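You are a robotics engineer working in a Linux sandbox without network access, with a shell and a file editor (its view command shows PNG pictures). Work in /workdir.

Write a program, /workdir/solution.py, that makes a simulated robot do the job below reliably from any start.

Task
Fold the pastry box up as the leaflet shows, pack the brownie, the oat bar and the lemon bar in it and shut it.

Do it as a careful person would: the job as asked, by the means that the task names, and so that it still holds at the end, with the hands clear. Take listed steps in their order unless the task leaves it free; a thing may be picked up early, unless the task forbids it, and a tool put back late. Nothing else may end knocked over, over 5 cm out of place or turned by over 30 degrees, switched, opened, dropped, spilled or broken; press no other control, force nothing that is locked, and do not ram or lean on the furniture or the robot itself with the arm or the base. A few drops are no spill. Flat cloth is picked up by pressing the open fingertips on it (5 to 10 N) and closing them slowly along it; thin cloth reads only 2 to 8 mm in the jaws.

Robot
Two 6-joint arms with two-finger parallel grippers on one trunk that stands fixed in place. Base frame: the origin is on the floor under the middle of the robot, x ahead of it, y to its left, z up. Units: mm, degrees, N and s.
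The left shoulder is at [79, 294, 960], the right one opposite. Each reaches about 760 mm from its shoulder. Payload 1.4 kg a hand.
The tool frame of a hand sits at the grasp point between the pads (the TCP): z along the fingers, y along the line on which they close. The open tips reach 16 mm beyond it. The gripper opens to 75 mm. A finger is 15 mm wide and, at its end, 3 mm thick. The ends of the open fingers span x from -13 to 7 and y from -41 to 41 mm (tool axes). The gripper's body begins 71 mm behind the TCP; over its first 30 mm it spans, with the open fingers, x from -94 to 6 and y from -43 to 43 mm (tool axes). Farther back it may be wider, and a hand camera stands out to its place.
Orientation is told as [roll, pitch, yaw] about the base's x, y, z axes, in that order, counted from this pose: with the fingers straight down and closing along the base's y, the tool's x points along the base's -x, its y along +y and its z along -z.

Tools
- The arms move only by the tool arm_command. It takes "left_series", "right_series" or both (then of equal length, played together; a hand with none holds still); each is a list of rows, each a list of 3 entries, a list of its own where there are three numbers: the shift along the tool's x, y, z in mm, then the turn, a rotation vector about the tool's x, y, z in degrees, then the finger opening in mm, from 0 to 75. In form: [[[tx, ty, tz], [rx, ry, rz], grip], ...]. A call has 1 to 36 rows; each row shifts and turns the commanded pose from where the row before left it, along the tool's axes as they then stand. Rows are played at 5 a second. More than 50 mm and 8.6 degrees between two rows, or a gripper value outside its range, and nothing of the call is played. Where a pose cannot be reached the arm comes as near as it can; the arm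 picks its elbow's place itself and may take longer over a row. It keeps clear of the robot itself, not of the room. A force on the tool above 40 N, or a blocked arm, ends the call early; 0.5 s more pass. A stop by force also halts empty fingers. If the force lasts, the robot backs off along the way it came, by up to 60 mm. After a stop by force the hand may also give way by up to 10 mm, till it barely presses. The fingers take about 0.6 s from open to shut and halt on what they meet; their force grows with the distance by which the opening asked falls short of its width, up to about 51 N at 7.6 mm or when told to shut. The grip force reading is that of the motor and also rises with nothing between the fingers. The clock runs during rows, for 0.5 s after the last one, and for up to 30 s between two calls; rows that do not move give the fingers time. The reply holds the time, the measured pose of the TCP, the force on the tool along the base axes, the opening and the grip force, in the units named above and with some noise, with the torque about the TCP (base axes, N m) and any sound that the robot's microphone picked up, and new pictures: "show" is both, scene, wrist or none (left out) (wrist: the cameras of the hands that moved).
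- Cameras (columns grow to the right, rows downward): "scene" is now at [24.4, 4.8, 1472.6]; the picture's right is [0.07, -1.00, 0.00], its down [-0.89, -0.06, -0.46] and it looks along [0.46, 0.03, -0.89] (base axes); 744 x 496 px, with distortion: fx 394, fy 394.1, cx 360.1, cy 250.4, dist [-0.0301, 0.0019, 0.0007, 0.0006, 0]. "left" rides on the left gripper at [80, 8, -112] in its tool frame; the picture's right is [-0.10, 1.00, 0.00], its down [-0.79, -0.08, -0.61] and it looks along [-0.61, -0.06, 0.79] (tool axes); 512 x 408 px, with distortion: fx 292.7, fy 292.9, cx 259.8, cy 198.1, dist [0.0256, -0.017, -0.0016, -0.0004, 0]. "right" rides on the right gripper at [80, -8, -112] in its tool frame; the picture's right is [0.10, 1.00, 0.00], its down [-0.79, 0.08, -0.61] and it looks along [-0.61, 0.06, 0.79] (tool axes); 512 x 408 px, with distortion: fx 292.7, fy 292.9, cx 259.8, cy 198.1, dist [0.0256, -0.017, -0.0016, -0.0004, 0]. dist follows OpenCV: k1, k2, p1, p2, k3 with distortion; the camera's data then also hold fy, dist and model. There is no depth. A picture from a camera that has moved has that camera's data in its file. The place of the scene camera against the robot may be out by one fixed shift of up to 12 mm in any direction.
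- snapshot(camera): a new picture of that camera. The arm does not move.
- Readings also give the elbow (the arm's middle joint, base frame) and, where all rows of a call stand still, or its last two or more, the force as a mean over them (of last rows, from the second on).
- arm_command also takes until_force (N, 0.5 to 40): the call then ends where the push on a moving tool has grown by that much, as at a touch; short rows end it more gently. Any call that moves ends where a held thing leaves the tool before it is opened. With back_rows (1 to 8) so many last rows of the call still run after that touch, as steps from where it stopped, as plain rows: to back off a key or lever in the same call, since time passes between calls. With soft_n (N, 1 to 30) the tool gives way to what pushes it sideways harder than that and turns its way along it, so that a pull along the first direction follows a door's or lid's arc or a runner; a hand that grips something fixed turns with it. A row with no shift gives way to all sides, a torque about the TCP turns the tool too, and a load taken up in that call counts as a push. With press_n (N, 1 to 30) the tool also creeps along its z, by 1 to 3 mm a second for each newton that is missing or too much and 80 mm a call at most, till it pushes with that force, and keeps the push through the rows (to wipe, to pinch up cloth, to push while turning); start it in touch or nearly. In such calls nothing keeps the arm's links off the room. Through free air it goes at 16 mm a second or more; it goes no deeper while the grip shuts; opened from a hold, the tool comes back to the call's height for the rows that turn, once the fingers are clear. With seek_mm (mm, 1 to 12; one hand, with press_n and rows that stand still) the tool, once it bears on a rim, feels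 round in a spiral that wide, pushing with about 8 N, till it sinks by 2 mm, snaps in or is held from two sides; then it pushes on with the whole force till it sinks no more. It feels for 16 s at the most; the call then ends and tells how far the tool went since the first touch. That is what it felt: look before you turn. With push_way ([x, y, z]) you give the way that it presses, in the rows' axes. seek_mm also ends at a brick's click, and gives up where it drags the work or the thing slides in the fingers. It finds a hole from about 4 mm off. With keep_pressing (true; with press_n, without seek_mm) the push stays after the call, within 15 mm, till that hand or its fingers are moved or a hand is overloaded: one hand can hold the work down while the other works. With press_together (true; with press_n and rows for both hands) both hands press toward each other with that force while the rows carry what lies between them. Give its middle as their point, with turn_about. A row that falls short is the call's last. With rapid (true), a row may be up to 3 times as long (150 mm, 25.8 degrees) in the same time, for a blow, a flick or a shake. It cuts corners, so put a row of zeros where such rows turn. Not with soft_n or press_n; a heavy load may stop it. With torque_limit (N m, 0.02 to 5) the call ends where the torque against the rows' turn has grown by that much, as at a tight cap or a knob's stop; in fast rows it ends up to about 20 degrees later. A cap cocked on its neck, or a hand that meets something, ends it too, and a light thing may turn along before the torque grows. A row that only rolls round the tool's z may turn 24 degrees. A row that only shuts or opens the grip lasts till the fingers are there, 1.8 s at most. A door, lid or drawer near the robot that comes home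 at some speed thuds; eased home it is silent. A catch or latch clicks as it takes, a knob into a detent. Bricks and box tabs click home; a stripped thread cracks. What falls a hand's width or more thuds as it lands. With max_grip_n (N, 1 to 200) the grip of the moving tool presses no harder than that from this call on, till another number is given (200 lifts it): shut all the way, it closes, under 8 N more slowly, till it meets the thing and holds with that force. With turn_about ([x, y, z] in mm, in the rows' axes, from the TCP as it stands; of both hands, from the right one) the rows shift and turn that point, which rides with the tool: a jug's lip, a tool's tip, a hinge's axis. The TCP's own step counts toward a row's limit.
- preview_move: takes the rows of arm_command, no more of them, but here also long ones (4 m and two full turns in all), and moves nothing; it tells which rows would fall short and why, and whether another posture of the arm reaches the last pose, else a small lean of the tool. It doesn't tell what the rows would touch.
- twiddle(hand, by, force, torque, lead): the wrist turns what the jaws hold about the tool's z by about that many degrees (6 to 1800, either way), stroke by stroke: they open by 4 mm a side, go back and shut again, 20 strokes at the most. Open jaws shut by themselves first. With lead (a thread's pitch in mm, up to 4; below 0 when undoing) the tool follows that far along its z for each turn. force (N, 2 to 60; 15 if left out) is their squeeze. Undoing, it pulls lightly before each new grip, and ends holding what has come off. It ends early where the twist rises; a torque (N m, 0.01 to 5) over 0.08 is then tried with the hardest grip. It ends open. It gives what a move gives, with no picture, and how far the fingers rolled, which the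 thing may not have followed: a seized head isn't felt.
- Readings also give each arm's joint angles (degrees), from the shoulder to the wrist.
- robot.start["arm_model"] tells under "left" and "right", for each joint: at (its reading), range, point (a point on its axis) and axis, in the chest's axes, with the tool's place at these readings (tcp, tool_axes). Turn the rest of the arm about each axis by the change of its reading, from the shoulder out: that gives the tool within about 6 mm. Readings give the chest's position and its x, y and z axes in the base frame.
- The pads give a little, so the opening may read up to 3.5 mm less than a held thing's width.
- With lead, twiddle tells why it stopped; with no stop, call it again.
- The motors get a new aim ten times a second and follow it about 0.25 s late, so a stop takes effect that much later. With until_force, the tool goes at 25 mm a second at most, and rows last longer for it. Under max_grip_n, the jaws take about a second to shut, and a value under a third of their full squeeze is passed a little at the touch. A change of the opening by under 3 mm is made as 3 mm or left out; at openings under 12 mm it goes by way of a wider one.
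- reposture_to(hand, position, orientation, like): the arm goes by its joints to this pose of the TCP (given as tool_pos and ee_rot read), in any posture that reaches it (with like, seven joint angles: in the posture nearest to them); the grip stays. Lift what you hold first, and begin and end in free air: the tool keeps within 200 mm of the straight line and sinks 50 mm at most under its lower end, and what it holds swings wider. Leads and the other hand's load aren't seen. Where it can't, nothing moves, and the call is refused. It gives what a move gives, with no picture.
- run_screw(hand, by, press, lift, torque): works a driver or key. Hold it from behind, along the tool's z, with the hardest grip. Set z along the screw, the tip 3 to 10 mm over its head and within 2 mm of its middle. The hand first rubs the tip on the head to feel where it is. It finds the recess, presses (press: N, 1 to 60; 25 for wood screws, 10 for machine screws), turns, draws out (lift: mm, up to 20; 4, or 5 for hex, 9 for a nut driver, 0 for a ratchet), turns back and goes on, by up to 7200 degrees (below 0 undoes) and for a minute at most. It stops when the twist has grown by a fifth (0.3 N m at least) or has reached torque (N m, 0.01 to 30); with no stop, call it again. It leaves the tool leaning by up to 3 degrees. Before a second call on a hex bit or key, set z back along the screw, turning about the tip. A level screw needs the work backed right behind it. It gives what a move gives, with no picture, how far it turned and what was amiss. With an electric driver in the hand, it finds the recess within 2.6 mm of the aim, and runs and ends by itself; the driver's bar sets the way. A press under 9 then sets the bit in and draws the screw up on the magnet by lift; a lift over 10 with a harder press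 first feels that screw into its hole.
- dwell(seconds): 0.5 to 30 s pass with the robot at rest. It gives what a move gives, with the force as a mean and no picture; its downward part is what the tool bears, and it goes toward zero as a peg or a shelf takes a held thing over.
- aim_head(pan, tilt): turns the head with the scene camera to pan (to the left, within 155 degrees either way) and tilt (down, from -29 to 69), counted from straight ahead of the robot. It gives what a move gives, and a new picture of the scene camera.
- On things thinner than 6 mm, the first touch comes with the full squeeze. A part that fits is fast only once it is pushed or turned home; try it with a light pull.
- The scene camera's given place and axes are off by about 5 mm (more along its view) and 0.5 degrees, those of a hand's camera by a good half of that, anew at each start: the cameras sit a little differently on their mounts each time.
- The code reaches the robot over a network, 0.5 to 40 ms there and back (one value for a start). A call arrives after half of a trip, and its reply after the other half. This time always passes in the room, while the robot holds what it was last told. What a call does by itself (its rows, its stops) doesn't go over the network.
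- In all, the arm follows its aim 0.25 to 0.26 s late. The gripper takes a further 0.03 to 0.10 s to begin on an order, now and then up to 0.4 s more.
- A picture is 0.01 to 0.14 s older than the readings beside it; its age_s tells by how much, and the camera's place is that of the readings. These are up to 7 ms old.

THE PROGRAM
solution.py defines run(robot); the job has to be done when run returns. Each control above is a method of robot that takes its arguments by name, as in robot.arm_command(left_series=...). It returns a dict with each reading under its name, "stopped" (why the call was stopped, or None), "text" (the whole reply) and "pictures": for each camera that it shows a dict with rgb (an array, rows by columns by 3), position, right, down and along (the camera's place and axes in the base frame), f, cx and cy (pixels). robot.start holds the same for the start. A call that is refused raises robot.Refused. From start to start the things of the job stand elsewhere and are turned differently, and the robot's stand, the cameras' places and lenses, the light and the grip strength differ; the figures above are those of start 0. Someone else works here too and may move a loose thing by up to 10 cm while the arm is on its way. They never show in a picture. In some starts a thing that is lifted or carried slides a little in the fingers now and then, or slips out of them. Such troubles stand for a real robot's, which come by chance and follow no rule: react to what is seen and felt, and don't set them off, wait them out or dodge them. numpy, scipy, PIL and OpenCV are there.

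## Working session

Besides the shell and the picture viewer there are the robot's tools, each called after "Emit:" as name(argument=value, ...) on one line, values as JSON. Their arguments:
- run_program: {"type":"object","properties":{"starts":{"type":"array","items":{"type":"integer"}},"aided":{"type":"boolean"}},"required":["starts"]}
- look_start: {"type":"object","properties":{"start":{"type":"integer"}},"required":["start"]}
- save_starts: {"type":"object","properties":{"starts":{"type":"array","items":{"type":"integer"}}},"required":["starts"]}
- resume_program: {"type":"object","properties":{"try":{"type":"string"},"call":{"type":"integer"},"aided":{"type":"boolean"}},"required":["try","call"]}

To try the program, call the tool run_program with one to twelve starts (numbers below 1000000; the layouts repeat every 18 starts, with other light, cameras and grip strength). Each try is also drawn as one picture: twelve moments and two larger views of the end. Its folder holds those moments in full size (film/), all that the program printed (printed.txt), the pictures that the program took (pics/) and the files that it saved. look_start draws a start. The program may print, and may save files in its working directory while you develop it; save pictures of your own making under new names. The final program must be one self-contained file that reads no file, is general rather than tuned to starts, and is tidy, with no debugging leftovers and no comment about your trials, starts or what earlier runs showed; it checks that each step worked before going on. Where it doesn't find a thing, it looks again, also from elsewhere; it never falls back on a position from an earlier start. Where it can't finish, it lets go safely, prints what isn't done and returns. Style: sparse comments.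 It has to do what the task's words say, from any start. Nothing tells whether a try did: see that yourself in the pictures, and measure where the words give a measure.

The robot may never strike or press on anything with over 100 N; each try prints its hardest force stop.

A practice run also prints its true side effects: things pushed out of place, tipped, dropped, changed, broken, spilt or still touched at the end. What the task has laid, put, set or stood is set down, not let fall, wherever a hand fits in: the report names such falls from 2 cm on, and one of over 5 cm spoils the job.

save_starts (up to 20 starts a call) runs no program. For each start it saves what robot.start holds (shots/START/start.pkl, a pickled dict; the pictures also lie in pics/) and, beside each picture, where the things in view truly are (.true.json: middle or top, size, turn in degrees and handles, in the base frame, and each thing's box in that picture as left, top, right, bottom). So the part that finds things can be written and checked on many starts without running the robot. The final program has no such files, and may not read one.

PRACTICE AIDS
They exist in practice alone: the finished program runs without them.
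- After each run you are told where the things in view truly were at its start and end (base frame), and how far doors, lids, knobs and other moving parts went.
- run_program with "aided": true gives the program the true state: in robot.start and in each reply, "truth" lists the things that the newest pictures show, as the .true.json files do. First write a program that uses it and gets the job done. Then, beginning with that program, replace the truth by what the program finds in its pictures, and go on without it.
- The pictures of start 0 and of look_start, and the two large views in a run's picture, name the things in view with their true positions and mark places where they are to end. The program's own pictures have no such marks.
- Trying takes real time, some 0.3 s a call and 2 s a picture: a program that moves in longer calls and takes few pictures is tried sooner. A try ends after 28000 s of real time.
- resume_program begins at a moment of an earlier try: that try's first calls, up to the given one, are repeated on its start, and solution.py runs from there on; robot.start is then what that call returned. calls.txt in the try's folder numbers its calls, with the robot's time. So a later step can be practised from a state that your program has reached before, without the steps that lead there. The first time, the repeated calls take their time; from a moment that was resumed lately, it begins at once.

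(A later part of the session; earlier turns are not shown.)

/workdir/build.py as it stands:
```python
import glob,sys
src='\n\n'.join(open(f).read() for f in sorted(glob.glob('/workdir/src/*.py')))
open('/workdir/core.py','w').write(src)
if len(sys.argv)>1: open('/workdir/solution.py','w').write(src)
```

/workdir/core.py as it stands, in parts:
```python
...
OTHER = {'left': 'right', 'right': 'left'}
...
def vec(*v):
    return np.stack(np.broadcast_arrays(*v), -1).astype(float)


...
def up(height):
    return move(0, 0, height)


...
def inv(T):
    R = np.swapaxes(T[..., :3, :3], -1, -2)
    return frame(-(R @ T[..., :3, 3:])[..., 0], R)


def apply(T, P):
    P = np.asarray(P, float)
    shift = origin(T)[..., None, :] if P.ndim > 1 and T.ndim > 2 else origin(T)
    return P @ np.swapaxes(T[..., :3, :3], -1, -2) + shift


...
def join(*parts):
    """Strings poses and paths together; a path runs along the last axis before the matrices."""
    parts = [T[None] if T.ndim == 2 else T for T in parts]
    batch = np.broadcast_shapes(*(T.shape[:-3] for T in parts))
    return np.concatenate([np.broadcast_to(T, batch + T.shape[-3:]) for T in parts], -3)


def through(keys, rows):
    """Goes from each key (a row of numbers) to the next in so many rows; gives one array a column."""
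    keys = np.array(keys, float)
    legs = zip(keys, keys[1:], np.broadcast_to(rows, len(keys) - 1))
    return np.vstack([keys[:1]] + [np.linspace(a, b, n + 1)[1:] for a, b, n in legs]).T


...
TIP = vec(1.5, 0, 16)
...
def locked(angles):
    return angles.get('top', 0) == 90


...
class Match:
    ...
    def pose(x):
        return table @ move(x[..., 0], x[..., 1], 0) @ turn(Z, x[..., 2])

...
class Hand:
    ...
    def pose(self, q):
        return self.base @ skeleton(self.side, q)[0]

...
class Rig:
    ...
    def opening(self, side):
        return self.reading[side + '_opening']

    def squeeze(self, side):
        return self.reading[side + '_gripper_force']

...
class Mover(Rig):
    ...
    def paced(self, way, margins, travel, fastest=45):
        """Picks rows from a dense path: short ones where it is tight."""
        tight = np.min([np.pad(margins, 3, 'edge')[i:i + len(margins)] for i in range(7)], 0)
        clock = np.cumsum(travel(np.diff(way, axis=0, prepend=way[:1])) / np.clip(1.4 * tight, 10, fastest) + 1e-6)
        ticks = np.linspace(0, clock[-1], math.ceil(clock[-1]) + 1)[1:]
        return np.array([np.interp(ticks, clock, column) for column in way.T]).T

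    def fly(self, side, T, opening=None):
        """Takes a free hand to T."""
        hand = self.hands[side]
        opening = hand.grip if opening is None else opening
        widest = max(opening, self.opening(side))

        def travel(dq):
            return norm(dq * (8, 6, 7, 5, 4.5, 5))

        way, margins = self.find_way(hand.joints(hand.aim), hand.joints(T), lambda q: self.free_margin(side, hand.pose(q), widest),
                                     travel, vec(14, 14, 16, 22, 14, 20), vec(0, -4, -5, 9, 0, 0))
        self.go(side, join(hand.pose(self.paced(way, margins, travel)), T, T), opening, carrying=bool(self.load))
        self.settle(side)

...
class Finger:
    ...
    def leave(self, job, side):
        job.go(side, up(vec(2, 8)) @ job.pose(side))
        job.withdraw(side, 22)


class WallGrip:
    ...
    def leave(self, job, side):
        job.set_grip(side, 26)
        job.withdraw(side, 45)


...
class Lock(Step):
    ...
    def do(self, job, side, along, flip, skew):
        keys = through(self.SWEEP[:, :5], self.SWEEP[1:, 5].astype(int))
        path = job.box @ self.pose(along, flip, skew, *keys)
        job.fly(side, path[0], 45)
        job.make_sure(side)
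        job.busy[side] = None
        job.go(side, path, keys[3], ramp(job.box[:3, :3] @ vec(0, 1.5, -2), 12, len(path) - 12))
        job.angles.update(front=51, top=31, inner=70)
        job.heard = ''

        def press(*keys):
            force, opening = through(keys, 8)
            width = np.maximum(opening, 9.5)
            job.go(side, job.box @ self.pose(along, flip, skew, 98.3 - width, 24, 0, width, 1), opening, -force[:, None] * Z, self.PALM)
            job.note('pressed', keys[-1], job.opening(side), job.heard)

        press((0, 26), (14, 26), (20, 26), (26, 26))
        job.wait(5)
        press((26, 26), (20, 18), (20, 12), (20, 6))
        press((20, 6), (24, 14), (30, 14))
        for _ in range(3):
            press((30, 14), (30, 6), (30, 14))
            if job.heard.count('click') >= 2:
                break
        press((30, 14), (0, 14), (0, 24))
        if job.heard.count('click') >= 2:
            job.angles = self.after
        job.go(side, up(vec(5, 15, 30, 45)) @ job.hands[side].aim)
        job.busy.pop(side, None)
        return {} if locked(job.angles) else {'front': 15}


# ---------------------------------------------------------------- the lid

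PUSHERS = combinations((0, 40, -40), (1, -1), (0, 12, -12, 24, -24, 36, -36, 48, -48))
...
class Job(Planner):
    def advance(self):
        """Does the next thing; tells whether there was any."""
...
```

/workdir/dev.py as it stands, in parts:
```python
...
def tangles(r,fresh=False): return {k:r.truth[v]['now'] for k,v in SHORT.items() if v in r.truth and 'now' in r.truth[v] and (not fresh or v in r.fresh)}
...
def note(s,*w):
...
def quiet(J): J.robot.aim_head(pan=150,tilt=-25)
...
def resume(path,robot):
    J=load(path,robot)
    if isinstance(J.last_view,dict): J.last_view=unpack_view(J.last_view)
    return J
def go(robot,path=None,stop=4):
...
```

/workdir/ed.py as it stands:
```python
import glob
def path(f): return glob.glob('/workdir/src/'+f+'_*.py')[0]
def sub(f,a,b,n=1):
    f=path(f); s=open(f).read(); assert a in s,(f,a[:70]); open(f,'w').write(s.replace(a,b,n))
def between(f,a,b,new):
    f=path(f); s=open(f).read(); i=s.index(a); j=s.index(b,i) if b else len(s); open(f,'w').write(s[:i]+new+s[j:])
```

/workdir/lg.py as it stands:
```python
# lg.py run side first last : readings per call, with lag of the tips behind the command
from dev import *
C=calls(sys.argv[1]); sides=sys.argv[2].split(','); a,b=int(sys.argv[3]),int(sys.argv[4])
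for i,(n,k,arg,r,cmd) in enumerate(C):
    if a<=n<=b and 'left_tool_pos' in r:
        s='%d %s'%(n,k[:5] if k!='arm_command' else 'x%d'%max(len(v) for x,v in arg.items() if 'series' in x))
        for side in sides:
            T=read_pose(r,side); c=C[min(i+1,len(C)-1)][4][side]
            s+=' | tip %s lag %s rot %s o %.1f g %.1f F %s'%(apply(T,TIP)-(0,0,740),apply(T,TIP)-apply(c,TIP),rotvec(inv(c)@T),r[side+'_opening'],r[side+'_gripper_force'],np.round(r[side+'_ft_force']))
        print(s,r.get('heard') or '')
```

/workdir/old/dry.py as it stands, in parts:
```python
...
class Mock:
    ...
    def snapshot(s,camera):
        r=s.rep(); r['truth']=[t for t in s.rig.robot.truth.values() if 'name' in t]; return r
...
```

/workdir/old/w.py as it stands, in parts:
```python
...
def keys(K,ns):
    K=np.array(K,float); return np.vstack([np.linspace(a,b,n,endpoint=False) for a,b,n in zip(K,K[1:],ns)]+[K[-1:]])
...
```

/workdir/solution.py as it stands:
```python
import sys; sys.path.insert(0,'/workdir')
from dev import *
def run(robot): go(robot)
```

```bash
cd /workdir && python3 lg.py 079_start15 right 414 436 | cut -c1-170; python3 lg.py 079_start15 left 416 433 | cut -c1-150; grep -n "def lock" -A42 runs/07[0-3]_start15/solution.py runs/06[0-9]_start15/solution.py old/*.py | head -5
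```

```text
415 x11 | tip [ 435.8 -215.9  113.6] lag [-0.1  3.6 -2.3] rot [-0.1  0.1 -0.3] o 40.1 g 0.1 F [ 1.  0. -1.] 
416 x6 | tip [ 435.8 -215.9  113.6] lag [-0.1  3.6 -2.3] rot [-0.1  0.1 -0.3] o 40.1 g 0.1 F [ 0. -1. -0.] 
417 x6 | tip [ 435.9 -215.9  113.7] lag [ 0.   3.6 -2.2] rot [-0.1  0.1 -0.3] o 40.1 g 0.1 F [ 1. -1. -1.] 
418 x7 | tip [ 435.  -298.1   75.8] lag [ 0.7  2.  -1.3] rot [ 0.1 -0.1  0. ] o 45.1 g 0.2 F [1. 0. 0.] 
420 x36 | tip [ 392.4 -168.1   49.6] lag [-0.5 -0.8  6. ] rot [-0.2  0.1 -0.2] o 42.8 g 1.3 F [ 1. -6. 15.] 
421 x22 | tip [ 390.1 -178.3   33.7] lag [-5.8 -5.9 12.3] rot [ 1.3  2.  -0.4] o 26.5 g 8.6 F [ 1. -1. 12.] 
422 x25 | tip [ 388.5 -179.9   30.6] lag [0. 0. 0.] rot [0. 0. 0.] o 26.9 g 7.0 F [ 0. -1.  1.] 
423 repos | tip [ 388.6 -180.2   30.7] lag [ 0.1 -0.3  0.2] rot [-0.  -0.1  0.1] o 26.9 g 7.5 F [3. 1. 2.] 
424 x23 | tip [ 387.2 -182.1   27.5] lag [0. 0. 0.] rot [0. 0. 0.] o 26.2 g 2.9 F [ 6.  3. 10.] 
425 repos | tip [ 387.9 -181.9   28.3] lag [0.7 0.1 0.8] rot [-0.1 -0.1  0. ] o 26.2 g 2.8 F [-4. -2.  1.] 
426 x1 | tip [ 385.2 -181.6   22.5] lag [-0.1 -1.1 19.2] rot [ 0.5  0.2 -0.1] o 26.2 g 2.6 F [ 3.  0. 28.] 
427 dwell | tip [ 384.9 -181.7   21.6] lag [-0.4 -1.1 18.2] rot [ 0.6  0.4 -0.1] o 26.2 g 2.4 F [-0. -0. 28.] 
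428 x25 | tip [ 389.3 -191.3   23.4] lag [-0.7 -3.7 15.8] rot [ 1.1  0.7 -2. ] o 9.2 g 28.1 F [-4.  0. 21.] 
429 x17 | tip [ 385.5 -188.8   19.8] lag [ 0.  -2.1 19.3] rot [ 0.4  0.6 -0.2] o 12.9 g 0.0 F [ 1. -1. 27.] 
430 x17 | tip [ 388.7 -190.    24.3] lag [0. 0. 0.] rot [0. 0. 0.] o 12.6 g 0.0 F [ 3.  1. 10.] 
431 repos | tip [ 388.7 -189.4   26.2] lag [-0.   0.7  1.9] rot [-0.2  0.   0.6] o 13.8 g 0.7 F [ 0. -0.  3.] 
432 x1 | tip [ 388.9 -188.6   26.4] lag [0.2 0.7 0.2] rot [-0.1 -0.   0. ] o 11.2 g 2.7 F [-2. -2. -0.] 
433 x3 | tip [ 388.8 -188.9   26.7] lag [0.1 0.4 0.5] rot [-0.1  0.1  0.1] o 27.2 g 0.0 F [-1. -0.  2.] 
434 x4 | tip [ 398.7 -184.1   55.4] lag [-1.9  1.5  1.7] rot [-0.4  0.4  0.1] o 27.4 g 1.2 F [-5. -1.  1.] 
435 x1 | tip [ 398.8 -184.2   55.3] lag [-1.8  1.4  1.7] rot [-0.3  0.3  0.1] o 27.4 g 0.8 F [-3. -2.  1.] 
436 x3 | tip [ 398.9 -184.2   55.3] lag [-1.7  1.4  1.7] rot [-0.3  0.3  0.1] o 27.4 g 1.3 F [-4. -1. -0.] 
416 x6 | tip [375.7  22.6   7.1] lag [0.3 1.2 1.1] rot [-0.2 -0.2  0.1] o 0.0 g 40.5 F [-2.  3.  1.] 
417 x6 | tip [374.3  24.    4. ] lag [10.7 -7.1 11. ] rot [-2.2 -1.9  0.5] o 0.0 g 41.0 F [ 0.  1. 21.] 
418 x7 | tip [374.4  24.2   3.9] lag [10.8 -6.9 10.9] rot [-2.2 -1.9  0.5] o 0.0 g 40.6 F [ 1. -0. 21.] 
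420 x36 | tip [374.5  24.2   3.9] lag [10.9 -6.9 10.9] rot [-2.2 -1.9  0.5] o 0.0 g 40.5 F [-0. -0. 21.] 
421 x22 | tip [374.4  24.1   3.9] lag [10.8 -7.  10.9] rot [-2.2 -1.9  0.5] o 0.0 g 40.7 F [-0.  1. 22.] 
422 x25 | tip [375.9  23.2   6.6] lag [0. 0. 0.] rot [0. 0. 0.] o 0.0 g 40.6 F [-0.  1.  7.] 
423 repos | tip [375.9  23.1   6.6] lag [ 0. -0.  0.] rot [ 0.  -0.1 -0. ] o 0.0 g 40.3 F [-0.  0.  7.] 
424 x23 | tip [376.   23.2   6.4] lag [0. 0. 0.] rot [0. 0. 0.] o 0.0 g 41.1 F [-1.  1.  8.] 
425 repos | tip [375.8  23.1   6.4] lag [-0.1 -0.1  0. ] rot [ 0.1 -0.1 -0. ] o 0.0 g 40.7 F [-1.  0.  7.] 
426 x1 | tip [374.4  25.    3.2] lag [10.8 -6.1 10.1] rot [-2.3 -1.5  0.4] o 0.0 g 40.7 F [-1.  1. 25.] 
427 dwell | tip [374.3  25.    3.1] lag [10.7 -6.1 10. ] rot [-2.3 -1.5  0.4] o 0.0 g 40.7 F [-1. -0. 25.] 
428 x25 | tip [373.9  24.9   3. ] lag [10.2 -6.2  9.9] rot [-2.1 -1.6  0.4] o 0.0 g 40.4 F [-0. -0. 26.] 
429 x17 | tip [373.9  24.5   3.1] lag [10.2 -6.6 10. ] rot [-2.1 -1.6  0.4] o 0.0 g 40.2 F [-2.  1. 25.] 
430 x17 | tip [374.2  22.8   6.3] lag [0. 0. 0.] rot [0. 0. 0.] o 0.2 g 1.4 F [-0. -1.  5.] 
431 repos | tip [374.3  22.8   6.2] lag [ 0.1  0.  -0.1] rot [0. 0. 0.] o 0.2 g 0.8 F [-0.  0.  6.] 
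432 x1 | tip [374.3  22.8   6.2] lag [ 0.1  0.  -0.1] rot [0. 0. 0.] o 0.2 g 1.1 F [-2.  0.  7.] 
433 x3 | tip [374.3  22.8   6.2] lag [ 0.1  0.  -0.1] rot [0. 0. 0.] o 0.2 g 0.8 F [-1.  1.  8.] 
--
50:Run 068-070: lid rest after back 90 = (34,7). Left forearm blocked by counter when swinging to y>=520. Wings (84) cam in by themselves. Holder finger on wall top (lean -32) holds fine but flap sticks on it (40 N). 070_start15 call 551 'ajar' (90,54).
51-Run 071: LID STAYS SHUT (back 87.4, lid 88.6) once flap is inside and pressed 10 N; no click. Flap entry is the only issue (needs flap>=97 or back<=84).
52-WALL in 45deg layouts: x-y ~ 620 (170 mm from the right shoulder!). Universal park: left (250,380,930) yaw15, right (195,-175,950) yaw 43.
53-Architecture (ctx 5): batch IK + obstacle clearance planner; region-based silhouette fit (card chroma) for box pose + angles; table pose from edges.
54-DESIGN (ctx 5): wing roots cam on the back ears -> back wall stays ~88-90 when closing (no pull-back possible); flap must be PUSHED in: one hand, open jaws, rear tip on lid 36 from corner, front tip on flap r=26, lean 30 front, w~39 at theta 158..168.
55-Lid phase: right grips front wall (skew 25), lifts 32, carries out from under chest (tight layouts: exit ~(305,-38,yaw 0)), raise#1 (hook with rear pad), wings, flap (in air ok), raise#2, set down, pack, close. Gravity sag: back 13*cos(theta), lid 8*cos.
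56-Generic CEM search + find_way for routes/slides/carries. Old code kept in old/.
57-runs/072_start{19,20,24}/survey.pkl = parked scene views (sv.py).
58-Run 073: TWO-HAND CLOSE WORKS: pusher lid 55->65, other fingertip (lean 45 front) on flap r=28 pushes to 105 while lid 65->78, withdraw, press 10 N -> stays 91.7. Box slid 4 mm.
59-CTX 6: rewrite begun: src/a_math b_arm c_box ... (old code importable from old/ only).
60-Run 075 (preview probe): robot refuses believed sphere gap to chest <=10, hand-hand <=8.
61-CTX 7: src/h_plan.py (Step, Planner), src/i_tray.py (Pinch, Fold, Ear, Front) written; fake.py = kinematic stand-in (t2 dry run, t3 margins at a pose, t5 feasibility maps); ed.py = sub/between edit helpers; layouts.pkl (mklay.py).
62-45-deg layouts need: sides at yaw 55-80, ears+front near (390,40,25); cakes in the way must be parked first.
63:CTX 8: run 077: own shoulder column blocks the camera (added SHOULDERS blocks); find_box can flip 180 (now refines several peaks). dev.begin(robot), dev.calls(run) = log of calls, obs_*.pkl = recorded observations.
```

```bash
cd /workdir && cat runs/062_start15/solution.py | cut -c1-260; cat runs/062_start15/printed.txt | cut -c1-200 | head -30; grep -n "^414\|^ *414\|^ *413\|^ *415" runs/079_start15/calls.txt | cut -c1-150
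```

```text
import sys; sys.path.insert(0,'/workdir')
from w import *
def run(robot):
    J=loadJ('palm',robot); c=CR['inner wall'].put(0,1); side='right'; N=('front wall','wall top','inner wall')
    def rep(t): print(t,J.ang(side,*N,'left side'),'o',J.opening(side),'g',J.squeeze_force(side),J.force(side),apply(J.where(side),TIP),apply(J.where(side),PALM0))
    PALM0=vec(-94,0,-64)
    P=lambda w,z=24: c.jaws(vec(-45,-98.3+max(w,9.5),z),0,max(w,9.5),22)
    st=[8,26]
    def do(F,w,n=6,**o):
        ws=list(np.linspace(st[1],w,n))+[w]*3; fs=list(np.linspace(st[0],F,n))+[F]*3
        J.go(side,[P(x) for x in ws],ws,force=[-f*Z for f in fs],point=PALM0,**o); st[:]=F,w; rep((F,w))
    try:
        do(14,26); do(20,26); do(26,26); J.rig.robot.dwell(seconds=5); do(20,26); do(20,18); do(20,12); do(20,6); do(24,14); do(30,14); do(30,6); do(30,14); do(0,14); do(0,24)
    except Failed as e: print(e)
    J.safe=110; J.rise(side); rep('up'); J.park(side); J.unpress('left'); J.see(); saveJ('latched',J)
(14, 26) [88.8, 56.2, 99.8, 86.9] o 26.4 g 4.0 [-4.3 -1.4 15.9] [-49.1 -86.7  23.7] [ 70.1 -86.4  59.9]
  [407] stopped stopped in row 9 (right hand): the held thing left the tool; the commanded pose is now the measured one
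(20, 26) [88.8, 57.5, 99.5, 87.0] o 26.0 g 1.8 [ 1.6  0.1 22.7] [-51.4 -87.6  22. ] [ 68.  -86.4  57.4]
(26, 26) [88.5, 66.6, 91.1, 87.4] o 26.2 g 2.8 [ 3.2  0.8 27.1] [-51.9 -88.   20.2] [ 67.6 -86.6  55.3]
  [413] stopped stopped in row 9 (right hand): the held thing left the tool; the commanded pose is now the measured one
(20, 26) [88.5, 77.0, 81.4, 88.1] o 26.2 g 2.7 [-1.9  1.6 24. ] [-51.4 -88.2  20.3] [ 68.1 -86.2  55.6]
  [416] stopped stopped in row 9 (right hand): the held thing left the tool; the commanded pose is now the measured one
(20, 18) [89.0, 77.7, 91.5, 88.4] o 18.2 g 0.5 [-0.8 -0.  22.6] [-52.  -90.8  20.9] [ 67.5 -90.5  55.9]
(20, 12) [89.3, 72.5, 100.2, 88.3] o 13.8 g 22.6 [-6.1  1.2 24.1] [-51.4 -93.2  20.5] [ 68.  -89.9  56.1]
(20, 6) [89.9, 71.9, 108.2, 88.5] o 9.2 g 31.1 [-1.8  3.8 25. ] [-51.9 -95.   20.3] [ 67.5 -91.6  55.8]
  [423] heard click, click
(24, 14) [90.1, 87.4, 93.0, 89.1] o 14.3 g 0.1 [-0.5 -0.7 26.3] [-52.5 -91.9  19.3] [ 67.2 -91.9  54. ]
(30, 14) [90.0, 89.8, 90.7, 89.2] o 14.3 g 0.5 [ 1.7  1.2 27.1] [-53.3 -92.5  15.9] [ 66.2 -92.7  51. ]
(30, 6) [89.5, 90.6, 89.9, 89.2] o 9.4 g 32.4 [-5.3  2.2 27.2] [-54.  -95.8  14.6] [ 65.6 -92.5  49.5]
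(30, 14) [89.5, 90.3, 89.0, 89.3] o 12.6 g 1.4 [-0.2  1.9 29.1] [-54.2 -94.   15.4] [ 65.6 -93.2  49.6]
(0, 14) [89.5, 90.3, 89.0, 89.3] o 12.4 g 0.9 [-2.9 -0.5  2.5] [-48.9 -92.1  22.2] [ 70.3 -92.1  58.6]
(0, 24) [89.5, 90.1, 89.2, 89.3] o 25.0 g 0.0 [ 1.8 -0.7  0.5] [-48.3 -88.   22.8] [ 70.8 -89.4  59.4]
up [89.5, 90.1, 89.2, 89.3] o 25.2 g 0.0 [-3.9 -1.   0.2] [-47.3 -86.9 106.2] [ 71.4 -88.  143.9]
   RESYNC right [1.9 2.1 2.8] [0.  0.5 0.8]
[442] : (401 -53 742 y6 t0) Ls=89 RFe=90 LBe=83 RBe=83 FW=90 WT=90 IW=89 Lw=1 Rw=1 flap=1
CHECKPOINT latched call 442
413:413 902.4 s arm_command
414:414 902.5 s snapshot
415:415 906.0 s arm_command
```

```bash
cd /workdir && cat >> dev.py <<'EOF'
def spy(J,*names):
    J.robot.snapshot(camera='scene'); t=tangles(J.robot); return ' '.join('%s=%.0f'%(k,t.get(k,np.nan)) for k in names)
def trace(J,side,*names):
    """prints the truth after every move"""
    play=Rig.play
    def p(s,*a,**k):
        try: play(s,*a,**k)
        finally:
            T=inv(s.box)@s.pose(side); print('   [%d]'%s.robot.n,spy(s,*names),'tip',apply(T,TIP),'o %.1f g %.1f'%(s.opening(side),s.squeeze(side)),np.round(s.reading[side+'_ft_force']))
    Rig.play=p
def one(robot,path):
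    J=resume(path,robot); return J
EOF
cat > solution.py <<'EOF'
import sys; sys.path.insert(0,'/workdir')
from dev import *
def run(robot):
    J=resume('079_start15/ck0414',robot); trace(J,'right','front','top','inner','far side','near side','far front ear','near front ear')
    try: J.advance()
    except Failed as e: print(e)
    quiet(J)
EOF
python3 - <<'EOF'
import pickle
EOF
cp core.py core_new.py; git status 2>/dev/null | head -2
```

```text
(no output)
```

Emit:
resume_program(try="079_start15", call=414, aided=true)

```text
start 15: the program ran to its end; ended at 971 s after 38 calls; force stops 0; side effects: none; picture: runs/080_start15/film.png
truly, at the start (base frame, mm): pastry box middle [379.0, -87.0, 741.0], turned 9.0 degrees; brownie middle [605.0, -350.0, 752.0], turned 143.0 degrees; pastry box inside top [378.0, -85.0, 743.0], turned 9.0 degrees; oat bar middle [507.0, -350.0, 751.0], turned 73.0 degrees; lemon bar middle [574.0, -503.0, 750.0], turned -17.0 degrees; pastry box left back ear middle [242.0, 17.0, 741.0], turned to 0.0 degrees (shut 90.0, open 0.0); pastry box back wall middle [360.0, 36.0, 741.0], turned to -0.0 degrees (shut 90.0, open 0.0); pastry box left side middle [261.0, -104.0, 741.0], turned to -0.0 degrees (shut 90.0, open 0.0); pastry box left lid wing middle [234.0, 141.0, 741.0], turned to 0.0 degrees (shut 90.0, open 0.0); pastry box lid middle [342.0, 154.0, 741.0], turned to 0.0 degrees (shut 90.0, open 0.0); pastry box right back ear middle [478.0, 53.0, 741.0], turned to 0.0 degrees (shut 90.0, open 0.0); pastry box inner wall middle [406.0, -270.0, 741.0], turned to -0.0 degrees (shut 90.0, open 0.0); pastry box left front ear middle [279.0, -226.0, 741.0], turned to -0.0 degrees (shut 90.0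, open 0.0); pastry box right side middle [496.0, -69.0, 741.0], turned to 0.0 degrees (shut 90.0, open 0.0); pastry box wall top middle [402.0, -240.0, 741.0], turned to -0.0 degrees (shut 90.0, open 0.0); pastry box front wall middle [397.0, -209.0, 741.0], turned to -0.0 degrees (shut 90.0, open 0.0)
truly, at the end (base frame, mm): pastry box middle [415.0, -87.0, 742.0], turned 17.0 degrees; brownie middle [605.0, -350.0, 752.0], turned 143.0 degrees; pastry box inside top [414.0, -85.0, 743.0], turned 17.0 degrees; oat bar middle [507.0, -350.0, 751.0], turned 73.0 degrees; lemon bar middle [574.0, -503.0, 750.0], turned -17.0 degrees; pastry box left front ear middle [383.0, -195.0, 770.0], turned to 89.6 degrees (shut 90.0, open 0.0); pastry box wall top middle [442.0, -176.0, 797.0], turned to 82.9 degrees (shut 90.0, open 0.0); pastry box left side middle [327.0, -115.0, 769.0], turned to 89.0 degrees (shut 90.0, open 0.0); pastry box lid flap middle [308.0, 254.0, 742.0], turned to 0.0 degrees (shut 90.0, open 0.0); pastry box lid middle [342.0, 145.0, 741.0], turned to 0.0 degrees (shut 90.0, open 0.0); pastry box inner wall middle [441.0, -173.0, 770.0], turned to 96.3 degrees (shut 90.0, open 0.0); pastry box front wall middle [443.0, -180.0, 769.0], turned to 89.5 degrees (shut 90.0, open 0.0); pastry box right lid wing middle [445.0, 181.0, 742.0], turned to 1.0 degrees (shut 90.0, open 0.0); pastry box left lid wing middle [237.0, 116.0, 742.0], turned to 0.0 degrees (shut 90.0, open 0.0); pastry box left back ear middle [325.0, -11.0, 770.0], turned to 78.8 degrees (shut 90.0, open 0.0); pastry box back wall middle [378.0, 32.0, 742.0], turned to -0.0 degrees (shut 90.0, open 0.0)
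truly, parts that move: pastry box left back ear turns from 90 (shut) to 0 (open) degrees: 0 at the start, -12.8 to 140.7 on the way, 78.8 at the end; pastry box back wall turns from 90 (shut) to 0 (open) degrees: -0 at the start, -8.7 to 4.3 on the way, -0 at the end; pastry box left side turns from 90 (shut) to 0 (open) degrees: -0 at the start, -0 to 140.9 on the way, 89 at the end; pastry box left lid wing turns from 90 (shut) to 0 (open) degrees: 0 at the start, -0.1 to 0 on the way, 0 at the end; pastry box lid turns from 90 (shut) to 0 (open) degrees: 0 at the start, -0.1 to 0.2 on the way, 0 at the end; pastry box right back ear turns from 90 (shut) to 0 (open) degrees: 0 at the start, -6.9 to 141.4 on the way, 82.9 at the end; pastry box inner wall turns from 90 (shut) to 0 (open) degrees: -0 at the start, -0 to 125.2 on the way, 96.3 at the end; pastry box left front ear turns from 90 (shut) to 0 (open) degrees: -0 at the start, -12.9 to 141.3 on the way, 89.6 at the end
t=47 top=1 inner=29 far side=81 near side=82 far front ear=84 near front ear=84 tip [ -19.3 -133.6  114.3] o 40.1 g 0.1 [ 0. -0. -0.]
   [417] front=47 top=1 inner=29 far side=81 near side=82 far front ear=84 near front ear=84 tip [ -19.3 -133.6  114.4] o 40.1 g 0.1 [ 0. -0. -0.]
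   [419] front=47 top=1 inner=29 far side=81 near side=82 far front ear=84 near front ear=84 tip [ -19.2 -133.6  114.4] o 40.1 g 0.1 [ 0.  2. -0.]
   [421] front=47 top=1 inner=29 far side=81 near side=82 far front ear=84 near front ear=84 tip [ -43.2 -211.    77.4] o 45.1 g 0.1 [-0. -0.  2.]
   [425] front=90 top=25 inner=120 far side=85 near side=85 far front ear=90 near front ear=90 tip [-48.9 -84.8  35.1] o 26.9 g 10.9 [ 2. -2. 12.]
  [427] stopped row 4 (right hand): the held thing left the tool; 
   [429] front=90 top=26 inner=125 far side=87 near side=87 far front ear=90 near front ear=90 tip [-55.4 -86.8  24.5] o 26.2 g 2.9 [-3. -0. 27.]
[430] pressed (26, 26) 26.2 
   [432] front=90 top=58 inner=122 far side=88 near side=88 far front ear=90 near front ear=90 tip [-54.  -96.9  25.1] o 9.2 g 29.0 [-4.  1. 21.]
[433] pressed (20, 6) 9.2 
   [434] front=90 top=71 inner=102 far side=88 near side=88 far front ear=91 near front ear=91 tip [-55.8 -93.2  21.9] o 15.1 g 0.1 [ 2.  0. 27.]
[435] pressed (30, 14) 15.1 
  [436] heard click, click
   [436] front=90 top=84 inner=97 far side=89 near side=89 far front ear=90 near front ear=90 tip [-55.9 -94.1  20.9] o 15.1 g 0.1 [ 2. -1. 27.]
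[437] pressed (30, 14) 15.1 click, click
   [438] front=90 top=83 inner=96 far side=89 near side=89 far front ear=90 near front ear=90 tip [-43.7 -87.2  24.9] o 24.5 g 0.8 [ 2. -1. -1.]
[439] pressed (0, 24) 24.5 click, click
   [440] front=90 top=83 inner=96 far side=89 near side=89 far front ear=90 near front ear=90 tip [-44.5 -87.2  67.4] o 24.3 g 0.1 [-0.  0. -2.]
   [443] front=90 top=83 inner=96 far side=89 near side=89 far front ear=90 near front ear=90 tip [-44.5 -87.3  67.3] o 24.3 g 0.0 [ 1.  0. -1.]
   [445] front=90 top=83 inner=96 far side=89 near side=89 far front ear=90 near front ear=90 tip [-44.4 -87.4  67.3] o 24.3 g 0.1 [ 0. -1. -1.]
   [447] front=90 top=83 inner=96 far side=89 near side=89 far front ear=90 near front ear=90 tip [-44.3 -87.3  67.4] o 24.3 g 0.1 [ 1.  0. -2.]
   [449] front=90 top=83 inner=96 far side=89 near side=89 far front ear=90 near front ear=90 tip [-117.1  -86.9  189.5] o 0.0 g 38.0 [0. 0. 0.]
[451] observe (409.0 -86.8 0 y17.1) 489/539 err [-6.   0.2  0.1]
```

```bash
cd /workdir && rm -f core_new.py && cat > e1.py <<'EOF'
from ed import *
between('j','''        job.angles.update(front=51''',None,'''        job.angles.update(front=51, top=31, inner=70)
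        job.heard = ''

        def press(*keys):
            force, opening = through(keys, 8)
            width = np.maximum(opening, 9.5)
            job.go(side, job.box @ self.pose(along, flip, skew, 98.3 - width, 24, 0, width, 1), opening, -force[:, None] * Z, self.PALM)
            job.note('pressed', keys[-1], job.opening(side), job.heard)

        press((0, 26), (12, 26))
        self.helper.leave(job, OTHER[side])
        force, opening = 12, 26
        for attempt in range(7):
            try:
                press((force, opening), (20, opening / 2 + 3), (20, 6))
                force, opening = min(28 + attempt, 33), 19 if attempt % 3 == 0 else 14
                press((20, 6), (force, opening), (force, opening))
            except Stopped:
                force, opening = 5, job.opening(side)
            if job.heard.count('click') >= 2:
                job.angles = self.after
                break
        press((force, opening), (0, opening), (0, 24 if locked(job.angles) else 45))
        job.go(side, up(vec(5, 15, 30, 45)) @ job.hands[side].aim)
        del job.busy[side]
        return {} if locked(job.angles) else {'front': 15}
''')
sub('f','''        self.go(side, join(hand.pose(self.paced(way, margins, travel)), T, T), opening, carrying=bool(self.load))
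''','''        path = join(hand.pose(self.paced(way, margins, travel)), T, T)
        early = hand.grip if opening < hand.grip else opening
        self.go(side, path, [early] * max(len(path) - 4, 0) + [opening], carrying=bool(self.load))
''')
EOF
python3 e1.py; python3 build.py; cat > solution.py <<'EOF'
import sys; sys.path.insert(0,'/workdir')
from dev import *
def run(robot): go(robot,'079_start15/ck0414',2)
EOF
```

```text
(no output)
```

Emit:
resume_program(try="079_start15", call=414, aided=true)

```text
start 15: the program ran to its end; ended at 1159 s after 100 calls; force stops 0; side effects: bake box front is still touched; bake box inner is still touched; picture: runs/081_start15/film.png
truly, at the start (base frame, mm): pastry box middle [379.0, -87.0, 741.0], turned 9.0 degrees; brownie middle [605.0, -350.0, 752.0], turned 143.0 degrees; pastry box inside top [378.0, -85.0, 743.0], turned 9.0 degrees; oat bar middle [507.0, -350.0, 751.0], turned 73.0 degrees; lemon bar middle [574.0, -503.0, 750.0], turned -17.0 degrees; pastry box left back ear middle [242.0, 17.0, 741.0], turned to 0.0 degrees (shut 90.0, open 0.0); pastry box back wall middle [360.0, 36.0, 741.0], turned to -0.0 degrees (shut 90.0, open 0.0); pastry box left side middle [261.0, -104.0, 741.0], turned to -0.0 degrees (shut 90.0, open 0.0); pastry box left lid wing middle [234.0, 141.0, 741.0], turned to 0.0 degrees (shut 90.0, open 0.0); pastry box lid middle [342.0, 154.0, 741.0], turned to 0.0 degrees (shut 90.0, open 0.0); pastry box right back ear middle [478.0, 53.0, 741.0], turned to 0.0 degrees (shut 90.0, open 0.0); pastry box inner wall middle [406.0, -270.0, 741.0], turned to -0.0 degrees (shut 90.0, open 0.0); pastry box left front ear middle [279.0, -226.0,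 741.0], turned to -0.0 degrees (shut 90.0, open 0.0); pastry box right side middle [496.0, -69.0, 741.0], turned to 0.0 degrees (shut 90.0, open 0.0); pastry box wall top middle [402.0, -240.0, 741.0], turned to -0.0 degrees (shut 90.0, open 0.0); pastry box front wall middle [397.0, -209.0, 741.0], turned to -0.0 degrees (shut 90.0, open 0.0)
truly, at the end (base frame, mm): pastry box middle [416.0, -94.0, 779.0], turned 17.0 degrees; brownie middle [605.0, -350.0, 752.0], turned 143.0 degrees; pastry box inside top [416.0, -93.0, 781.0], turned 17.0 degrees; oat bar middle [507.0, -350.0, 751.0], turned 73.0 degrees; lemon bar middle [574.0, -503.0, 750.0], turned -17.0 degrees; pastry box wall top middle [448.0, -197.0, 794.0], turned to 75.0 degrees (shut 90.0, open 0.0); pastry box inner wall middle [444.0, -184.0, 771.0], turned to 105.2 degrees (shut 90.0, open 0.0); pastry box front wall middle [445.0, -189.0, 767.0], turned to 89.8 degrees (shut 90.0, open 0.0); pastry box right front ear middle [504.0, -168.0, 768.0], turned to 89.6 degrees (shut 90.0, open 0.0); pastry box right side middle [507.0, -77.0, 804.0], turned to 88.9 degrees (shut 90.0, open 0.0); pastry box lid flap middle [333.0, 176.0, 987.0], turned to 1.2 degrees (shut 90.0, open 0.0); pastry box lid middle [356.0, 100.0, 904.0], turned to 22.5 degrees (shut 90.0, open 0.0); pastry box right back ear middle [453.0, 0.0, 842.0], turned to 82.8 degrees (shut 90.0, open 0.0); pastry box left back ear middle [332.0, -35.0, 843.0], turned to 79.1 degrees (shut 90.0, open 0.0); pastry box back wall middle [382.0, 16.0, 827.0], turned to 0.9 degrees (shut 90.0, open 0.0); pastry box right lid wing middle [460.0, 134.0, 907.0], turned to 1.0 degrees (shut 90.0, open 0.0)
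truly, parts that move: pastry box left back ear turns from 90 (shut) to 0 (open) degrees: 0 at the start, 0 to 79.1 on the way, 79.1 at the end; pastry box back wall turns from 90 (shut) to 0 (open) degrees: -0 at the start, -2.8 to 2.2 on the way, 0.9 at the end; pastry box left side turns from 90 (shut) to 0 (open) degrees: -0 at the start, -0 to 88.9 on the way, 88.8 at the end; pastry box left lid wing turns from 90 (shut) to 0 (open) degrees: 0 at the start, 0 to 0 on the way, 0 at the end; pastry box lid turns from 90 (shut) to 0 (open) degrees: 0 at the start, -1.4 to 24.8 on the way, 22.5 at the end; pastry box right back ear turns from 90 (shut) to 0 (open) degrees: 0 at the start, 0 to 82.9 on the way, 82.8 at the end; pastry box inner wall turns from 90 (shut) to 0 (open) degrees: -0 at the start, -0 to 126.2 on the way, 105.2 at the end; pastry box left front ear turns from 90 (shut) to 0 (open) degrees: -0 at the start, -0 to 102.6 on the way, 89.6 at the end
[414] Lock inner wall right [45.  1. 22.] 25.0
  [422] stopped row 7 (right hand): the held thing left the tool; 
[424] pressed (12, 26) 25.0 
[427] pressed (20, 6) 9.0 
[428] pressed (28, 19) 18.7 
[429] pressed (20, 6) 9.2 
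  [430] heard click, click
[430] pressed (29, 14) 14.1 click, click
[431] pressed (0, 24) 24.0 click, click
[436] observe (411.3 -82.8 0 y15.4) 492/574 err [-5.7  0.2 -0.6]
  off: {'near back ear': '90/79'}
[436] Raise back wall left [ 0. -1.  0.] 25.0
[440] wall 8.7
[453] observe (411.3 -81.7 0 y16.0) 560/645 back 34>9 (0) lid 7>11 (21) err [-5.7  0.3 -0. ]
  CHEAT lid
  off: {'top': '90/80', 'inner': '90/99', 'near back ear': '90/79'}
[453] Raise back wall left [ 0. -1.  0.] 25.0
[458] wall 8.7
[470] observe (409.6 -82.8 0 y16.5) 553/644 back 34>10 (0) lid 7>11 (22) err [-5.4  0.2  0.5]
  CHEAT lid
  off: {'top': '90/78', 'inner': '90/101', 'back': '10/0', 'near back ear': '90/79'}
[470] Wing near wing left [ 24.  12. 150.] 25.0
[475] wall 8.7
[479] clamped 0.0
[479] TROUBLE missed the near wing
[486] observe (408.6 -82.7 0 y16.7) 342/364 near wing 0>-0 (0) lid 22>11 (22) flap 0>0 (1) err [-6.4  0.3  0.7]
  off: {'top': '90/76', 'inner': '90/102', 'lid': '11/22', 'near back ear': '90/79'}
[486] Raise back wall left [ 0. -1.  0.] 25.0
[490] wall 8.7
[503] observe (408.2 -83.2 0 y17.3) 503/632 back 34>14 (0) lid 7>6 (22) err [-5.8  0.8  0.3]
  CHEAT lid
  off: {'top': '90/75', 'inner': '90/104', 'back': '14/0', 'near back ear': '90/79'}
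[503] Wing near wing left [ 24.   0. 150.] 25.0
[508] wall 8.7
[513] clamped 0.0
[513] TROUBLE missed the near wing
GAVE UP enough
final {'front': 90, 'top': 75, 'inner': 105, 'back': 0, 'lid': 22, 'flap': 1, 'near side': 89, 'near front ear': 90, 'near back ear': 79, 'near wing': 0, 'far side': 89, 'far front ear': 90, 'far back ear': 83, 'far wing': 1}
```

```bash
cd /workdir && python3 lg.py 081_start15 left,right 440 449 | cut -c1-250; cat > solution.py <<'EOF'
import sys; sys.path.insert(0,'/workdir')
from dev import *
def run(robot):
    J=resume('081_start15/ck0436',robot)
    play=Rig.play
    def chunks(s,paths,grips=None,**k):
        n=max(len(join(p)) for p in paths.values())
        if len(paths)==2 and n>30:
            for i in range(0,n,6): s.play({x:p[i:i+6] for x,p in paths.items()})
        else: play(s,paths,grips,**k)
    Rig.play=chunks
    trace(J,'left','back','lid','flap','top','near back ear','far back ear')
    try: J.advance()
    except Failed as e: print(e)
    quiet(J)
EOF
```

```text
440 x4 | tip [327.9 201.6 186.7] lag [-1.5  0.8 -1.4] rot [0.1 0.2 0.2] o 0.0 g 40.8 F [1. 0. 0.] | tip [ 442.  -167.9   28.5] lag [0.1 0.5 1.1] rot [-0.1 -0.2 -0.2] o 8.7 g 52.9 F [0. 0. 1.] 
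441 x6 | tip [344.8 299.4 185.4] lag [-1.8  0.3 -2.1] rot [-0.1  0.3  0.2] o 0.0 g 40.6 F [ 0. -0.  1.] | tip [ 441.9 -167.8   28.5] lag [0.  0.6 1.1] rot [-0.1 -0.2 -0.2] o 8.7 g 53.0 F [0. 0. 1.] 
442 x18 | tip [344.7 299.4 185.4] lag [-1.9  0.3 -2.1] rot [-0.1  0.3  0.2] o 0.0 g 40.1 F [ 1. -0. -0.] | tip [ 445.3 -191.5   22.1] lag [ 0.7 -0.6  0.6] rot [ 0.7 -0.1 -0.1] o 8.7 g 52.9 F [-3. -0.  0.] 
443 x11 | tip [328.2 220.2 196.1] lag [-0.8  0.5 -2.6] rot [-0.5  0.  -0.3] o 0.0 g 40.2 F [2. 0. 1.] | tip [ 445.4 -191.5   22. ] lag [ 0.8 -0.6  0.5] rot [ 0.7 -0.1 -0.1] o 8.7 g 53.1 F [-3.  0.  2.] 
444 x6 | tip [336.4 193.9 184.8] lag [-0.5  0.9 -2.5] rot [-0.6  0.1 -0.4] o 0.0 g 41.0 F [ 0.  1. -0.] | tip [ 445.4 -191.5   22. ] lag [ 0.8 -0.6  0.5] rot [ 0.7 -0.1 -0.1] o 8.7 g 53.1 F [-3.  0.  2.] 
445 x36 | tip [387.4  13.6 255.6] lag [-2.   0.4 -2.6] rot [-0.3  0.5 -0. ] o 0.0 g 40.6 F [-1. -0. -0.] | tip [ 441.7 -167.9   29.2] lag [-0.1  0.5  1.9] rot [-0.1  0.  -0.3] o 8.7 g 53.2 F [-0.  0.  1.] 
446 x6 | tip [412.3 -71.1 244.1] lag [ 0.1  0.4 -2.3] rot [-0.1  0.4 -0.1] o 0.0 g 40.5 F [-3.  3. -1.] | tip [ 441.7 -167.9   29.1] lag [-0.1  0.5  1.8] rot [-0.1  0.  -0.3] o 8.7 g 52.8 F [-1. -0.  2.] 
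447 dwell | tip [412.5 -71.2 244.6] lag [ 0.3  0.3 -1.8] rot [-0.   0.4 -0.1] o 0.0 g 40.3 F [-2.  1.  0.] | tip [ 441.7 -167.9   29.1] lag [-0.1  0.5  1.8] rot [-0.1  0.  -0.3] o 8.7 g 52.7 F [0. 0. 1.] 
448 x17 | tip [328.7 218.4 132.2] lag [ 0.  -0.5  0.3] rot [ 0.  -0.  -0.1] o 0.0 g 40.7 F [-0. -1.  1.] | tip [ 441.8 -168.    29. ] lag [0.  0.5 1.7] rot [ 0.   0.  -0.3] o 8.7 g 53.4 F [ 1. -0.  2.] 
449 x3 | tip [324.7 228.8 137.8] lag [-1.1 -0.2  0.2] rot [ 0.1  0.  -0.2] o 0.0 g 40.1 F [-0.  0. -0.] | tip [ 441.8 -168.    29. ] lag [0.  0.5 1.7] rot [ 0.   0.  -0.3] o 8.7 g 53.0 F [ 0. -1.  2.] 
```

Emit:
resume_program(try="081_start15", call=436, aided=true)

```text
start 15: the program ran to its end; ended at 1010 s after 42 calls; force stops 0; side effects: none; picture: runs/082_start15/film.png
truly, at the start (base frame, mm): pastry box middle [379.0, -87.0, 741.0], turned 9.0 degrees; brownie middle [605.0, -350.0, 752.0], turned 143.0 degrees; pastry box inside top [378.0, -85.0, 743.0], turned 9.0 degrees; oat bar middle [507.0, -350.0, 751.0], turned 73.0 degrees; lemon bar middle [574.0, -503.0, 750.0], turned -17.0 degrees; pastry box left back ear middle [242.0, 17.0, 741.0], turned to 0.0 degrees (shut 90.0, open 0.0); pastry box back wall middle [360.0, 36.0, 741.0], turned to -0.0 degrees (shut 90.0, open 0.0); pastry box left side middle [261.0, -104.0, 741.0], turned to -0.0 degrees (shut 90.0, open 0.0); pastry box left lid wing middle [234.0, 141.0, 741.0], turned to 0.0 degrees (shut 90.0, open 0.0); pastry box lid middle [342.0, 154.0, 741.0], turned to 0.0 degrees (shut 90.0, open 0.0); pastry box right back ear middle [478.0, 53.0, 741.0], turned to 0.0 degrees (shut 90.0, open 0.0); pastry box inner wall middle [406.0, -270.0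, 741.0], turned to -0.0 degrees (shut 90.0, open 0.0); pastry box left front ear middle [279.0, -226.0, 741.0], turned to -0.0 degrees (shut 90.0, open 0.0); pastry box right side middle [496.0, -69.0, 741.0], turned to 0.0 degrees (shut 90.0, open 0.0); pastry box wall top middle [402.0, -240.0, 741.0], turned to -0.0 degrees (shut 90.0, open 0.0); pastry box front wall middle [397.0, -209.0, 741.0], turned to -0.0 degrees (shut 90.0, open 0.0)
truly, at the end (base frame, mm): pastry box middle [416.0, -82.0, 741.0], turned 16.0 degrees; brownie middle [605.0, -350.0, 752.0], turned 143.0 degrees; pastry box inside top [416.0, -80.0, 743.0], turned 16.0 degrees; oat bar middle [507.0, -350.0, 751.0], turned 73.0 degrees; lemon bar middle [574.0, -503.0, 750.0], turned -17.0 degrees; pastry box wall top middle [441.0, -172.0, 797.0], turned to 79.4 degrees (shut 90.0, open 0.0); pastry box inner wall middle [440.0, -169.0, 771.0], turned to 99.7 degrees (shut 90.0, open 0.0); pastry box front wall middle [442.0, -175.0, 769.0], turned to 89.6 degrees (shut 90.0, open 0.0); pastry box lid flap middle [324.0, 249.0, 816.0], turned to 1.2 degrees (shut 90.0, open 0.0); pastry box right front ear middle [502.0, -155.0, 770.0], turned to 89.6 degrees (shut 90.0, open 0.0); pastry box right side middle [505.0, -57.0, 769.0], turned to 88.9 degrees (shut 90.0, open 0.0); pastry box lid middle [353.0, 147.0, 775.0], turned to 20.0 degrees (shut 90.0, open 0.0); pastry box right lid wing middle [457.0, 179.0, 777.0], turned to 1.0 degrees (shut 90.0, open 0.0); pastry box right back ear middle [451.0, 28.0, 770.0], turned to 82.8 degrees (shut 90.0, open 0.0); pastry box left back ear middle [329.0, -4.0, 770.0], turned to 79.2 degrees (shut 90.0, open 0.0); pastry box back wall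 middle [383.0, 38.0, 742.0], turned to 0.8 degrees (shut 90.0, open 0.0)
truly, parts that move: pastry box left back ear turns from 90 (shut) to 0 (open) degrees: 0 at the start, 0 to 79.2 on the way, 79.2 at the end; pastry box back wall turns from 90 (shut) to 0 (open) degrees: -0 at the start, -2.8 to 0.8 on the way, 0.8 at the end; pastry box left side turns from 90 (shut) to 0 (open) degrees: -0 at the start, -0 to 88.9 on the way, 88.9 at the end; pastry box left lid wing turns from 90 (shut) to 0 (open) degrees: 0 at the start, 0 to 0 on the way, 0 at the end; pastry box lid turns from 90 (shut) to 0 (open) degrees: 0 at the start, -1.4 to 59.3 on the way, 20 at the end; pastry box right back ear turns from 90 (shut) to 0 (open) degrees: 0 at the start, 0 to 82.9 on the way, 82.8 at the end; pastry box inner wall turns from 90 (shut) to 0 (open) degrees: -0 at the start, -0 to 126.2 on the way, 99.7 at the end; pastry box left front ear turns from 90 (shut) to 0 (open) degrees: -0 at the start, -0 to 102.6 on the way, 89.6 at the end
  off: {'near back ear': '90/79'}
[436] Raise back wall left [ 0. -1.  0.] 25.0
   [437] back=-0 lid=0 flap=0 top=82 near back ear=79 far back ear=83 tip [ -9.6 301.6 188.6] o 0.0 g 40.7 [ 2. -1. -0.]
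   [440] back=-0 lid=0 flap=0 top=82 near back ear=79 far back ear=83 tip [ -9.6 301.6 188.6] o 0.0 g 40.2 [ 1. -1.  0.]
   [442] back=-0 lid=0 flap=0 top=82 near back ear=79 far back ear=83 tip [ -9.6 301.6 188.7] o 0.0 g 40.7 [0. 0. 0.]
[443] wall 8.7
   [444] back=-0 lid=0 flap=0 top=82 near back ear=79 far back ear=83 tip [ 32.1 389.3 188.2] o 0.0 g 40.6 [-0.  0. -1.]
   [446] back=-3 lid=0 flap=0 top=81 near back ear=79 far back ear=83 tip [ 32.  389.2 188.3] o 0.0 g 40.7 [-1. -1. -1.]
   [448] back=-3 lid=-1 flap=0 top=81 near back ear=79 far back ear=83 tip [ -0.8 315.4 200.9] o 0.0 g 41.3 [0. 1. 1.]
   [450] back=-3 lid=-1 flap=0 top=81 near back ear=79 far back ear=83 tip [ -0.3 287.7 187.9] o 0.0 g 40.9 [ 2.  2. -1.]
   [452] back=-3 lid=-1 flap=0 top=81 near back ear=79 far back ear=83 tip [  0.1 251.8 277.5] o 0.0 g 40.4 [-1.  0. -2.]
   [454] back=-3 lid=4 flap=0 top=81 near back ear=79 far back ear=83 tip [  0.8 261.6 267.2] o 0.0 g 40.2 [-1.  1.  1.]
   [456] back=-3 lid=12 flap=0 top=81 near back ear=79 far back ear=83 tip [ -0.4 261.4 250.3] o 0.0 g 40.5 [-0.  0. -0.]
   [458] back=-3 lid=34 flap=0 top=82 near back ear=79 far back ear=83 tip [ -0.5 239.6 235. ] o 0.0 g 40.6 [-0.  2. -1.]
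   [460] back=-3 lid=59 flap=1 top=81 near back ear=79 far back ear=83 tip [ -1.2 191.7 235.2] o 0.0 g 40.9 [-0.  0. -2.]
   [462] back=0 lid=20 flap=1 top=81 near back ear=79 far back ear=83 tip [ -0.7 104.1 251. ] o 0.0 g 40.4 [-3.  0. -1.]
   [464] back=1 lid=20 flap=1 top=81 near back ear=79 far back ear=83 tip [ -0.4  17.7 237.9] o 0.0 g 40.6 [-4.  2. -1.]
   [465] back=1 lid=20 flap=1 top=81 near back ear=79 far back ear=83 tip [ -0.4  17.7 237.9] o 0.0 g 40.6 [-4.  2. -1.]
   [468] back=1 lid=20 flap=1 top=81 near back ear=79 far back ear=83 tip [ -0.8 314.7 134.7] o 0.0 g 40.5 [-1. -2.  2.]
   [470] back=1 lid=20 flap=1 top=81 near back ear=79 far back ear=83 tip [ -0.6 325.1 140.2] o 0.0 g 40.8 [-2. -3.  1.]
   [473] back=1 lid=20 flap=1 top=79 near back ear=79 far back ear=83 tip [ -0.3 325.1 140.3] o 0.0 g 40.6 [-1. -1.  1.]
   [475] back=1 lid=20 flap=1 top=79 near back ear=79 far back ear=83 tip [ -0.3 325.1 140.3] o 0.0 g 40.9 [-2. -2. -0.]
[477] observe (411.0 -82.1 0 y15.8) 562/646 back 34>9 (1) lid 7>11 (20) err [-5.  -0.1 -0.2]
  CHEAT lid
```

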